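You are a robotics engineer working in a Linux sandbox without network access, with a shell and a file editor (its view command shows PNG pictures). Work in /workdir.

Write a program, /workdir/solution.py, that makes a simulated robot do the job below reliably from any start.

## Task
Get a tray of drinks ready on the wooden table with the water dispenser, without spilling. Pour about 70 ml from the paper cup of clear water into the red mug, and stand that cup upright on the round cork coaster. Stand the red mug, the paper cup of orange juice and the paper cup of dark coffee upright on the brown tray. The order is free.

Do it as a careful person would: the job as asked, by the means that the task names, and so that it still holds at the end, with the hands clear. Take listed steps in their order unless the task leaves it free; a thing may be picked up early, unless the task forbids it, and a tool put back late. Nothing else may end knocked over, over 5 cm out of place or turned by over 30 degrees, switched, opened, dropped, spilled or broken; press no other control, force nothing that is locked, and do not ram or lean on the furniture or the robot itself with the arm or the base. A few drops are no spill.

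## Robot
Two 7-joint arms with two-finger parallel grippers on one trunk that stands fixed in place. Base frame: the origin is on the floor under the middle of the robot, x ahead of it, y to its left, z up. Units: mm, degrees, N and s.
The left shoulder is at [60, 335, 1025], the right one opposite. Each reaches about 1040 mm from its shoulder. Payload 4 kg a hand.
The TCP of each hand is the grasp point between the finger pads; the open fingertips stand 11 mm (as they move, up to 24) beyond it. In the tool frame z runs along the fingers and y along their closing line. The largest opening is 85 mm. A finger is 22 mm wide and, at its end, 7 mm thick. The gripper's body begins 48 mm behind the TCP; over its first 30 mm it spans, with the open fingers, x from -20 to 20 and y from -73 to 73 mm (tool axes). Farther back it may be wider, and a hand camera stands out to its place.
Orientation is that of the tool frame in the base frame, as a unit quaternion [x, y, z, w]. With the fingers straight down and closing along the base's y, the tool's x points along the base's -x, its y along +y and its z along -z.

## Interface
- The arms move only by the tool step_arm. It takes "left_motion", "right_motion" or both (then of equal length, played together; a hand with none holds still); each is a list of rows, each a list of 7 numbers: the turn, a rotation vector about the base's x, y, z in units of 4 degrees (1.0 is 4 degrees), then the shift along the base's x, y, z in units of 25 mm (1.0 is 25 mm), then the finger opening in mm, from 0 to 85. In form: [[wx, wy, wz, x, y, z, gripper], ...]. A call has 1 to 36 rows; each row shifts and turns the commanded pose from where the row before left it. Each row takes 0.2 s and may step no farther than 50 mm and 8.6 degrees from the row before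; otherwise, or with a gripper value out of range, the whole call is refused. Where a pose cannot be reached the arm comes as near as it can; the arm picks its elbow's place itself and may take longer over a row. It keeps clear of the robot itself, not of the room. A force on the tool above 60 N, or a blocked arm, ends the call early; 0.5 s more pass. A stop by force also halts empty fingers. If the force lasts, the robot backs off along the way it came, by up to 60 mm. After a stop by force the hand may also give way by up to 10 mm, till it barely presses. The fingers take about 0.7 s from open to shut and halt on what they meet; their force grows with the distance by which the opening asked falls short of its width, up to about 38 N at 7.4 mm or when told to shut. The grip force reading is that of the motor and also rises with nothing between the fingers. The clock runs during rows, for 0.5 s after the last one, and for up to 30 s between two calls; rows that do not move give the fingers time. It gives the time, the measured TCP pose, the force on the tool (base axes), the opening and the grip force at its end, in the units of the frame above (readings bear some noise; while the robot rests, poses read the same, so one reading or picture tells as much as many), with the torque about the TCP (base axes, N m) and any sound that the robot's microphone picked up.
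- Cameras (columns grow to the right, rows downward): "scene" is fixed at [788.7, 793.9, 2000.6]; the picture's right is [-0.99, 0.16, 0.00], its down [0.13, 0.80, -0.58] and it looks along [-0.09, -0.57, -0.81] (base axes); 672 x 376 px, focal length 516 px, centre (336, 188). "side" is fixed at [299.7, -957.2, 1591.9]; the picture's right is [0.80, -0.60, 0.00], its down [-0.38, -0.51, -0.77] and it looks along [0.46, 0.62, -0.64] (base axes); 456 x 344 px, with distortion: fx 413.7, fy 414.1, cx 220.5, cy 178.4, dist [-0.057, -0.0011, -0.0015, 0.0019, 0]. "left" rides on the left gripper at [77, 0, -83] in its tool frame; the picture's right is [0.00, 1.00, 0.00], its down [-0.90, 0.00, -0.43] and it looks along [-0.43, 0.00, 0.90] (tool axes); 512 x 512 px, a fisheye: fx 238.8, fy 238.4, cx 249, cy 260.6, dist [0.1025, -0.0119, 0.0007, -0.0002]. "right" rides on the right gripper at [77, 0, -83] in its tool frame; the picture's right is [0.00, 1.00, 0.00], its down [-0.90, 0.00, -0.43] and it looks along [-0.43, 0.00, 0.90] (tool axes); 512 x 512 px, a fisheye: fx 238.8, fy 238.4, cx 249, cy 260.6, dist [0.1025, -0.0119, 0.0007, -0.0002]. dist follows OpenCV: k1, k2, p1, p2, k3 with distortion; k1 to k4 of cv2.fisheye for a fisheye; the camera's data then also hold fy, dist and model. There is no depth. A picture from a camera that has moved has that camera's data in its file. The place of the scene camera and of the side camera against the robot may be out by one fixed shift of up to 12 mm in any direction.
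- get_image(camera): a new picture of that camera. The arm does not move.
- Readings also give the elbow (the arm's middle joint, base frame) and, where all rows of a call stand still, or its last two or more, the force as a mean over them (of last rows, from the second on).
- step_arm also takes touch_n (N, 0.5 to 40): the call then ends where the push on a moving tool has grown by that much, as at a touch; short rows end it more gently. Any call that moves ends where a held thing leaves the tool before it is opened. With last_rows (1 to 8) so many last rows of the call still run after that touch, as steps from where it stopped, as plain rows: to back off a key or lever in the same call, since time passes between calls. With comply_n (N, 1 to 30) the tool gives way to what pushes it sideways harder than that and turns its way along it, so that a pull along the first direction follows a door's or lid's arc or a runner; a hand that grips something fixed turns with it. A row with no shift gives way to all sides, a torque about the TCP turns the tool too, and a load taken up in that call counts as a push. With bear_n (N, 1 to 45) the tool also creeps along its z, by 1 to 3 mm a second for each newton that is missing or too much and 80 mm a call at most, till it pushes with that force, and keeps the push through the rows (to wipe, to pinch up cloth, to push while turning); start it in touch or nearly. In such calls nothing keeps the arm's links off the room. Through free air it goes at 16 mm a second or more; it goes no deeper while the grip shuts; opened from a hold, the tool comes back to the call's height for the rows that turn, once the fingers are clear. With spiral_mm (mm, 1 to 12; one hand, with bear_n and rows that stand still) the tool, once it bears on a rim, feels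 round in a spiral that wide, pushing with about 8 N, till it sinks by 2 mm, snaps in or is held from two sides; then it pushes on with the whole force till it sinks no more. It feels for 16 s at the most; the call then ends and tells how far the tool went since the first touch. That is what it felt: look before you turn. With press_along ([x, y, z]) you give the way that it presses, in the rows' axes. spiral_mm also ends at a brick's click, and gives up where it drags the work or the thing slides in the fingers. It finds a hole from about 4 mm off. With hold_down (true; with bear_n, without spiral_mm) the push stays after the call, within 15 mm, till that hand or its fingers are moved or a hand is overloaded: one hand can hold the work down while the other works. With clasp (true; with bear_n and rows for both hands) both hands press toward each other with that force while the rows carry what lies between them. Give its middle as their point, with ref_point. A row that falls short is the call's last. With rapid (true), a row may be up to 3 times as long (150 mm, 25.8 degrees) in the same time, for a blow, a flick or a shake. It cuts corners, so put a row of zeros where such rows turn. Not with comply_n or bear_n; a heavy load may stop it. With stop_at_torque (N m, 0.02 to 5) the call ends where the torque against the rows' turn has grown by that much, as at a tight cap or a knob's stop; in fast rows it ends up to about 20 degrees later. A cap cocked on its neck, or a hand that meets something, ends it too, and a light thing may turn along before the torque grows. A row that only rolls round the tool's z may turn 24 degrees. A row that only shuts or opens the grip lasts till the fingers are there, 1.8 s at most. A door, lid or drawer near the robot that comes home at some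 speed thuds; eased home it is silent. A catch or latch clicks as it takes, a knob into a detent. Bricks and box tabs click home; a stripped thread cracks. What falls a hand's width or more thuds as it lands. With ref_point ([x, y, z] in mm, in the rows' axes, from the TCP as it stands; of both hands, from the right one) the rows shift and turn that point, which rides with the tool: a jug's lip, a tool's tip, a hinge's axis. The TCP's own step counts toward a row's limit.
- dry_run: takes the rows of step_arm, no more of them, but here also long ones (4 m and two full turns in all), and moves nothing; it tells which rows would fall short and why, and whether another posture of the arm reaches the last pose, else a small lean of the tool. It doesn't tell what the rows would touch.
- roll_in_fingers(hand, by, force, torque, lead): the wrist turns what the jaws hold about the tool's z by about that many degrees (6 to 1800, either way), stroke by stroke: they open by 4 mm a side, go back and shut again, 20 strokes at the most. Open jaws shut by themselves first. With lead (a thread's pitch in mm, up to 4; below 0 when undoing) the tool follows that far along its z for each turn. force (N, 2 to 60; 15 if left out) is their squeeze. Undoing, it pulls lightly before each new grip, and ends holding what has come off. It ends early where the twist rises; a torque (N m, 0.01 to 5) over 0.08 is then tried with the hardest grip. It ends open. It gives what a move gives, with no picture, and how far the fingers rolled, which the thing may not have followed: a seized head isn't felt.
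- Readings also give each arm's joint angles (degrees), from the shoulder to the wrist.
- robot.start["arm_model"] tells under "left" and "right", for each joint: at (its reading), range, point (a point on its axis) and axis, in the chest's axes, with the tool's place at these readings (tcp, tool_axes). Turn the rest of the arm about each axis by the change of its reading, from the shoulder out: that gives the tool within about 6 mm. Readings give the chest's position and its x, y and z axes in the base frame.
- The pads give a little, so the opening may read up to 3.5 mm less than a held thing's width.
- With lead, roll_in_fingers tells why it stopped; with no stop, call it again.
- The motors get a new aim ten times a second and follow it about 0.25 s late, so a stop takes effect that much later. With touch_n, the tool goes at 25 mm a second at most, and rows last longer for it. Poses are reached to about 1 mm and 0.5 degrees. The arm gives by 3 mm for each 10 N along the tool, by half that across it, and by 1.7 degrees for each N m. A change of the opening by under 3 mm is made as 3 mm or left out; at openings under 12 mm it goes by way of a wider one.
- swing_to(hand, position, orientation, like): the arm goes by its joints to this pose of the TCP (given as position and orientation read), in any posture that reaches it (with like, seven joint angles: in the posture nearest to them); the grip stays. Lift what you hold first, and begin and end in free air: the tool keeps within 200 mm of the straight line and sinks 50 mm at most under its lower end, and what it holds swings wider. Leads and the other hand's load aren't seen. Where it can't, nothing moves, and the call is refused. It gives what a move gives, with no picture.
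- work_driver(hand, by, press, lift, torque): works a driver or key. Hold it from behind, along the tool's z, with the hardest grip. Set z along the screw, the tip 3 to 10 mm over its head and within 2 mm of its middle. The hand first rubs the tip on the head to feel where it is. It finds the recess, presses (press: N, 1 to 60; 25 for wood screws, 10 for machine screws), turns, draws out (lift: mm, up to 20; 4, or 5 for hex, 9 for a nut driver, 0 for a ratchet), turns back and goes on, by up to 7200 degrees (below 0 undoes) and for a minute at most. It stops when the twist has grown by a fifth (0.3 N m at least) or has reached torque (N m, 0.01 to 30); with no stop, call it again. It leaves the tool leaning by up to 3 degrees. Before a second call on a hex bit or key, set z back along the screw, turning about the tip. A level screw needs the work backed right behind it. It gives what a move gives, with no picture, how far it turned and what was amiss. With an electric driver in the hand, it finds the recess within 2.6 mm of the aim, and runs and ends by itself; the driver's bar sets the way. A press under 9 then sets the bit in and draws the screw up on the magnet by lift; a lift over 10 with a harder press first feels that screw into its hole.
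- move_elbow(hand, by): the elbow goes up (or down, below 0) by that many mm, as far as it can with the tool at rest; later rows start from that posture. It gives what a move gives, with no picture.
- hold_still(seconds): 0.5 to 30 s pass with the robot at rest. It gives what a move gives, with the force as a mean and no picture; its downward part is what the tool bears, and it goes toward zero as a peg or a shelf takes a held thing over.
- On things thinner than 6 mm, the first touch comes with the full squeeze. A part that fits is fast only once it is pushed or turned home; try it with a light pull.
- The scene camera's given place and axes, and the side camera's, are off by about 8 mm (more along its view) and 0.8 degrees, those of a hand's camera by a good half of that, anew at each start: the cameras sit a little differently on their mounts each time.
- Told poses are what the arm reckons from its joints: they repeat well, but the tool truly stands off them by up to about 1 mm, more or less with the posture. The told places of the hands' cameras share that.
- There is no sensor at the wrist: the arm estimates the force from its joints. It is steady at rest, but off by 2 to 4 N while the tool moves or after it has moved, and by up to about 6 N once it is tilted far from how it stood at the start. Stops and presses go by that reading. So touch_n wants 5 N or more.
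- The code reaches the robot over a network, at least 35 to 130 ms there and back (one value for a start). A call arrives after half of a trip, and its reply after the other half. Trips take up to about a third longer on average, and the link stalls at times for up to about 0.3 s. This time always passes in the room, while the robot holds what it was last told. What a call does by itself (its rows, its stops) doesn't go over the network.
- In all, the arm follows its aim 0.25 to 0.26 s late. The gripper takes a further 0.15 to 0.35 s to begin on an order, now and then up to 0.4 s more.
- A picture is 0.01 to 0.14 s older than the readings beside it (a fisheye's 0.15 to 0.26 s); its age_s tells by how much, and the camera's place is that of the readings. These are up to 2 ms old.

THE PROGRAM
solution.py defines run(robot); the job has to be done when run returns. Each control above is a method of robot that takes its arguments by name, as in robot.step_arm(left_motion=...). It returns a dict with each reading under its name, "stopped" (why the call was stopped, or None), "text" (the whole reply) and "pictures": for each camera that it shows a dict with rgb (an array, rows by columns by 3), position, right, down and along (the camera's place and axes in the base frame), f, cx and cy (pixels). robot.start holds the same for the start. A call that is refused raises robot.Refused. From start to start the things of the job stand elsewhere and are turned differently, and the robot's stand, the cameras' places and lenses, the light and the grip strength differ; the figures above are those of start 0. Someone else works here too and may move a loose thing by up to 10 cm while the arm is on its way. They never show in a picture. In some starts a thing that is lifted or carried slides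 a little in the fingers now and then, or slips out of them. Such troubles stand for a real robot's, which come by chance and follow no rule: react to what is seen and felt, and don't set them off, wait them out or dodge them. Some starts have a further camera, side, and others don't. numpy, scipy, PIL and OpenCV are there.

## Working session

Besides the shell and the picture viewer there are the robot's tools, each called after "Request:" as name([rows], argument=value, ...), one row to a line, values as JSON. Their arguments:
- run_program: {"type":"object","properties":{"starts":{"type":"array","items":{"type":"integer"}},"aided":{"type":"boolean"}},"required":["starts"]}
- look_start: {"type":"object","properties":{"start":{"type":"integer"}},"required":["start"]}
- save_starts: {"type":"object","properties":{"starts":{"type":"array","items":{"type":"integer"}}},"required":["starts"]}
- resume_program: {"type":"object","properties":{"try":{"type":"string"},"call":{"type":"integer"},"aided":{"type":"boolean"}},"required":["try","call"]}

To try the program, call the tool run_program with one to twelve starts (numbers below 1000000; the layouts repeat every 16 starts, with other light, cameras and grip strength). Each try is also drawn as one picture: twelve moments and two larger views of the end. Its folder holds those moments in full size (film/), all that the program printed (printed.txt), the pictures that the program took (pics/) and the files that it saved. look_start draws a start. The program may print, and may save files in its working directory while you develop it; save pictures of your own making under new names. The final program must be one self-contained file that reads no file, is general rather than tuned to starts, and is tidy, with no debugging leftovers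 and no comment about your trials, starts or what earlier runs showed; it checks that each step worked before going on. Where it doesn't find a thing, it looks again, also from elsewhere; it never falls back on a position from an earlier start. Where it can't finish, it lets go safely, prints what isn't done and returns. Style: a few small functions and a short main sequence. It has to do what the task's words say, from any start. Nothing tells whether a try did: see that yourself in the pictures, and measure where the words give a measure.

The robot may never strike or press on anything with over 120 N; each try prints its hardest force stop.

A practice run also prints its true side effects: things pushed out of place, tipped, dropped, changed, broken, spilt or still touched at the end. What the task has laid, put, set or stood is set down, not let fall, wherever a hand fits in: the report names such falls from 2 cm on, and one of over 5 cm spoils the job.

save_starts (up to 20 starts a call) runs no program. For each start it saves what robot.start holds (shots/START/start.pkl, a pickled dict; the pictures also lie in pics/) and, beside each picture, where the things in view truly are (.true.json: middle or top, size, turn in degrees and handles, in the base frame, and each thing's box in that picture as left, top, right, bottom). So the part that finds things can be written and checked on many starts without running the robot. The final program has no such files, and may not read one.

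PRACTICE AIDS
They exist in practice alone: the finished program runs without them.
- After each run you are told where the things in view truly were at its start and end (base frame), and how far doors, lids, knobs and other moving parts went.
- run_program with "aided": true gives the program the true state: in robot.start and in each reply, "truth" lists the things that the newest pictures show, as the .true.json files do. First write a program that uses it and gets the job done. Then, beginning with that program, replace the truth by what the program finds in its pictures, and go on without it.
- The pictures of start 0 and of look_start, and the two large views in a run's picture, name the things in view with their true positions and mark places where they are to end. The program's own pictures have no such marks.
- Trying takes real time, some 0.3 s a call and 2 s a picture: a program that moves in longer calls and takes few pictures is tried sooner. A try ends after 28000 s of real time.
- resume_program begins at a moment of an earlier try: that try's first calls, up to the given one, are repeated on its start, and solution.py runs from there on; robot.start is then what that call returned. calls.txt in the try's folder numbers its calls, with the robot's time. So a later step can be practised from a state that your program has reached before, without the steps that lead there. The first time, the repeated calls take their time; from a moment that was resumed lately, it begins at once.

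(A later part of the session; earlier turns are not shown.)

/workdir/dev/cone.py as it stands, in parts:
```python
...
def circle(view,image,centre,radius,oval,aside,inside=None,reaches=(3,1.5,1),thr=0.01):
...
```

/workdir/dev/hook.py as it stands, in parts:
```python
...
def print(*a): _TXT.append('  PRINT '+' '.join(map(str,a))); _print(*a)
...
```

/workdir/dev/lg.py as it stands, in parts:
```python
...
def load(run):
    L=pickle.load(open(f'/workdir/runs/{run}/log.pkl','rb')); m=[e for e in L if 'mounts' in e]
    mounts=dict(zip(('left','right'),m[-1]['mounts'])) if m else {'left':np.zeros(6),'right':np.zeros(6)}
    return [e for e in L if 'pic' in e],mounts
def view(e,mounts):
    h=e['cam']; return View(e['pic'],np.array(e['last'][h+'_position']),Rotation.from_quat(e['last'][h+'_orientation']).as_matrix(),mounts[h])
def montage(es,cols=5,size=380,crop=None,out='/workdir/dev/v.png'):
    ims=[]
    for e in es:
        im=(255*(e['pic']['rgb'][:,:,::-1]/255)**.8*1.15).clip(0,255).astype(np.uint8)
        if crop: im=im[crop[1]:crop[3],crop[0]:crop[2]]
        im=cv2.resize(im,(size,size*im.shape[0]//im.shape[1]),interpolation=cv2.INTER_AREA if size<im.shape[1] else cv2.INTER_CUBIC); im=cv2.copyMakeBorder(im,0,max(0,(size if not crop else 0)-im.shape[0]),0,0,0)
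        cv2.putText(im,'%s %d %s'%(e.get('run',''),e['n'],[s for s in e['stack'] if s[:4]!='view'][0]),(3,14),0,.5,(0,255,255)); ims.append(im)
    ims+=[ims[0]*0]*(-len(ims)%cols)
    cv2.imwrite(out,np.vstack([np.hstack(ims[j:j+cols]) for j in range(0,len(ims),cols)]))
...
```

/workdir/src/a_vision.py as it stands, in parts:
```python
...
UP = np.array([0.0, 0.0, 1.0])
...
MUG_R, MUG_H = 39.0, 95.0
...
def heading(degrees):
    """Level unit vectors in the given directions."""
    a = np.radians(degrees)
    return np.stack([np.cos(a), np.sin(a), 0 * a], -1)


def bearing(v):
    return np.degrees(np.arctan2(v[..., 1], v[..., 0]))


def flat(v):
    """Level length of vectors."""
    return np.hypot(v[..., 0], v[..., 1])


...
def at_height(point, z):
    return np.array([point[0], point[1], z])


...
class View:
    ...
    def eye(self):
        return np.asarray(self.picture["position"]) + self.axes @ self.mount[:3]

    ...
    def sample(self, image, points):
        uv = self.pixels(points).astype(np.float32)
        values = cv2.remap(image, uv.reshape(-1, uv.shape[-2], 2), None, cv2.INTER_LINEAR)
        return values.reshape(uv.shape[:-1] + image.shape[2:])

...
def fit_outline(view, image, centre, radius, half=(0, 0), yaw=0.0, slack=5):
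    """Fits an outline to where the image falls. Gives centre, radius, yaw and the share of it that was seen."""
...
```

```bash
cd /workdir && cat > dev/mugl.py <<'EOF'
import sys; sys.path[:0]=['dev']
from cone import *
tiles=[]
for run,ns in (('013_start3',range(121,140)),('013_start4',range(121,140)),('008_start0',(134,223,225))):
    E,m=load(run)
    for e in E:
        if e['n'] not in ns: continue
        v=view(e,m); t=min([t for t in e['truth'] if 'centre' in t and t['size'][-1]==95],key=lambda t:flat(np.array(t['centre'])-v.tcp))
        c=at_height(np.array(t['centre'])-19*heading(t['yaw']),845)
        rim,rad,_,sh=fit_outline(v,v.white,c,MUG_R)
        # unrolled wall at radius 35, far side
        a=bearing(rim-v.eye)+np.linspace(-180,180,300); hs=np.arange(50,105,.2)
        im=v.sample(e['pic']['rgb'],rim+35*heading(a)[None]-hs[:,None,None]*UP)
        im=(255*(im/255)**.7*1.3).clip(0,255).astype(np.uint8)[:,:,::-1].copy()
        for h in range(50,105,10): cv2.putText(im,str(h),(0,int((h-50)*5)+4),0,.35,(0,255,255))
        cv2.putText(im,'%s %d d%.0f'%(run[-6:],e['n'],flat(rim-v.eye)),(60,12),0,.4,(0,255,255)); tiles.append(im)
        for nm,img in (('blue',v.colour[...,2]-v.colour[...,1]-0.25*v.colour[...,0]),('dark',-v.colour[...,0])):
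            for h in (72,88):
                def inside(p): return flat(v.eye+(p-v.eye)*(rim[2]-v.eye[2])/(p[...,2:]-v.eye[2])-rim)<33
                r=circle(v,img,rim-h*UP,35,1,v.axes[:,1],inside,(3,2,1.5),0.005)
                if r and r[2]>.3:
                    cc,rr,share=r; d=(rim-v.eye)[:2]; k=(d@d)/((cc-v.eye)[:2]@d); D=v.eye[2]-rim[2]
                    print(run[-6:],e['n'],nm,h,'h %.1f r %.1f share %.2f d %.0f D %.0f | h if r35: %.1f'%((D+h)*k-D,rr*k,share,np.hypot(*d),D,(D+h)*35/rr-D))
tiles+=[tiles[0]*0]*(-len(tiles)%5)
cv2.imwrite('dev/v.png',np.vstack([np.hstack(tiles[i:i+5]) for i in range(0,len(tiles),5)]))
EOF
python3 dev/mugl.py
```

```text
Traceback (most recent call last):
  File "/workdir/dev/mugl.py", line 8, in <module>
    v=view(e,m); t=min([t for t in e['truth'] if 'centre' in t and t['size'][-1]==95],key=lambda t:flat(np.array(t['centre'])-v.tcp))
                                                                   ~^^^^^^^^
KeyError: 'size'
```

View /workdir/dev/v.png

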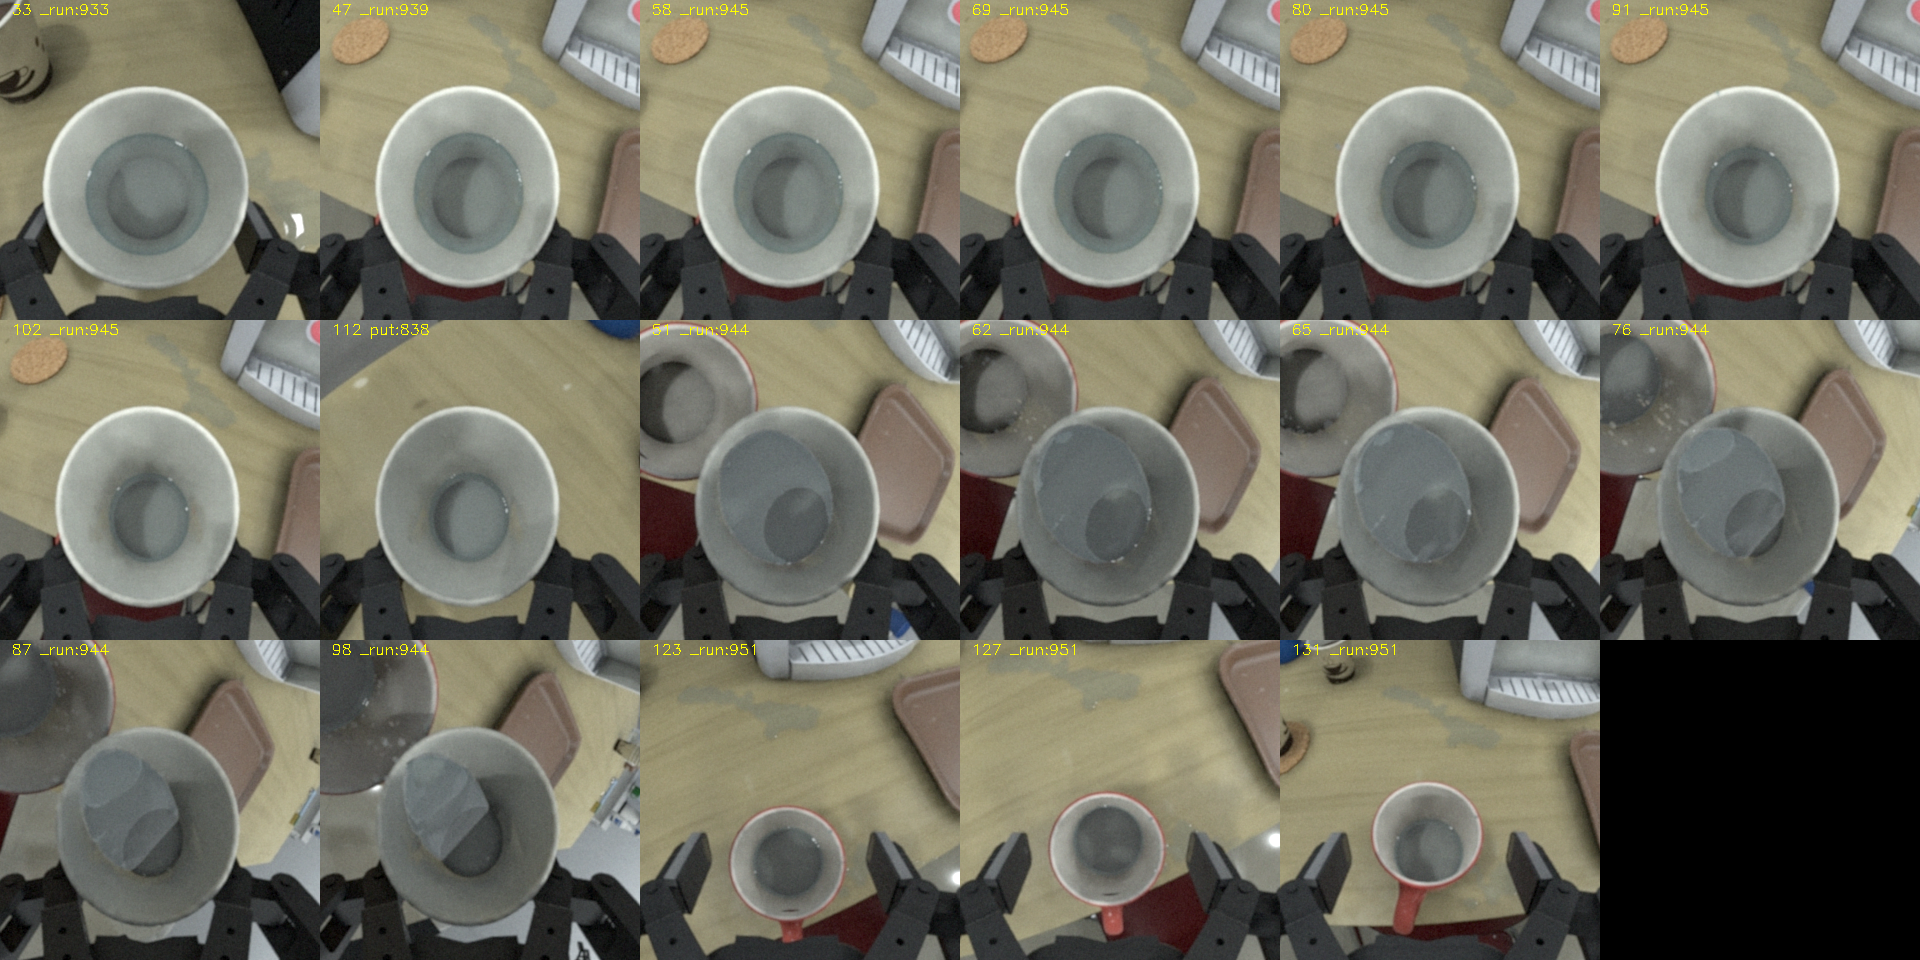

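```bash
cd /workdir && sed -i "s/t\['size'\]\[-1\]==95/t.get('size',[0])[-1]==95/" dev/mugl.py && python3 dev/mugl.py
```

```text
start3 124 blue 72 h 52.9 r 32.5 share 0.98 d 2 D 157 | h if r35: 69.0
start3 124 blue 88 h 56.0 r 32.7 share 0.97 d 2 D 157 | h if r35: 71.0
start3 124 dark 72 h 486.0 r 94.7 share 0.83 d 2 D 157 | h if r35: 80.6
start3 124 dark 88 h 137.6 r 42.1 share 0.89 d 2 D 157 | h if r35: 88.2
start3 128 blue 72 h 63.5 r 34.1 share 0.98 d 22 D 155 | h if r35: 69.1
start3 128 blue 88 h 91.8 r 36.0 share 0.84 d 22 D 155 | h if r35: 85.2
start3 128 dark 72 h 57.5 r 33.2 share 0.90 d 22 D 155 | h if r35: 68.9
start3 128 dark 88 h 87.6 r 34.9 share 0.96 d 22 D 155 | h if r35: 88.0
start3 132 blue 72 h 67.0 r 34.6 share 0.57 d 49 D 156 | h if r35: 69.4
start3 132 blue 88 h 93.6 r 38.2 share 0.31 d 49 D 156 | h if r35: 72.8
start3 132 dark 72 h 66.2 r 34.5 share 0.50 d 49 D 156 | h if r35: 69.1
start3 132 dark 88 h 86.0 r 35.2 share 0.52 d 49 D 156 | h if r35: 85.0
start4 123 blue 72 h 42.4 r 30.1 share 0.92 d 3 D 164 | h if r35: 75.9
start4 123 blue 88 h 56.1 r 31.8 share 0.91 d 3 D 164 | h if r35: 78.5
start4 123 dark 72 h 29.6 r 27.7 share 0.77 d 3 D 164 | h if r35: 80.4
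start4 123 dark 88 h 70.2 r 32.3 share 0.88 d 3 D 164 | h if r35: 89.7
start4 127 blue 72 h 68.8 r 34.0 share 0.96 d 22 D 162 | h if r35: 75.3
start4 127 blue 88 h 72.9 r 34.1 share 0.94 d 22 D 162 | h if r35: 79.4
start4 127 dark 72 h 64.9 r 33.2 share 0.77 d 22 D 162 | h if r35: 77.5
start4 127 dark 88 h 86.8 r 34.7 share 0.88 d 22 D 162 | h if r35: 89.1
start4 131 blue 72 h 68.8 r 34.0 share 0.59 d 51 D 162 | h if r35: 75.6
start4 131 blue 88 h 73.3 r 34.1 share 0.52 d 51 D 162 | h if r35: 79.5
start4 131 dark 72 h 65.6 r 33.4 share 0.54 d 51 D 162 | h if r35: 76.5
start4 131 dark 88 h 87.5 r 36.2 share 0.38 d 51 D 162 | h if r35: 79.5
start0 134 blue 72 h 65.1 r 31.6 share 0.58 d 13 D 95 | h if r35: 82.1
start0 134 blue 88 h 88.8 r 34.6 share 0.87 d 13 D 95 | h if r35: 91.0
start0 134 dark 72 h 67.5 r 31.8 share 0.64 d 13 D 95 | h if r35: 84.0
start0 134 dark 88 h 87.5 r 34.4 share 0.89 d 13 D 95 | h if r35: 90.7
start0 225 blue 72 h 71.4 r 32.5 share 0.66 d 14 D 94 | h if r35: 83.9
start0 225 blue 88 h 91.0 r 35.0 share 0.87 d 14 D 94 | h if r35: 91.0
start0 225 dark 72 h 67.2 r 31.9 share 0.81 d 14 D 94 | h if r35: 82.7
start0 225 dark 88 h 90.9 r 34.8 share 0.97 d 14 D 94 | h if r35: 91.8
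```

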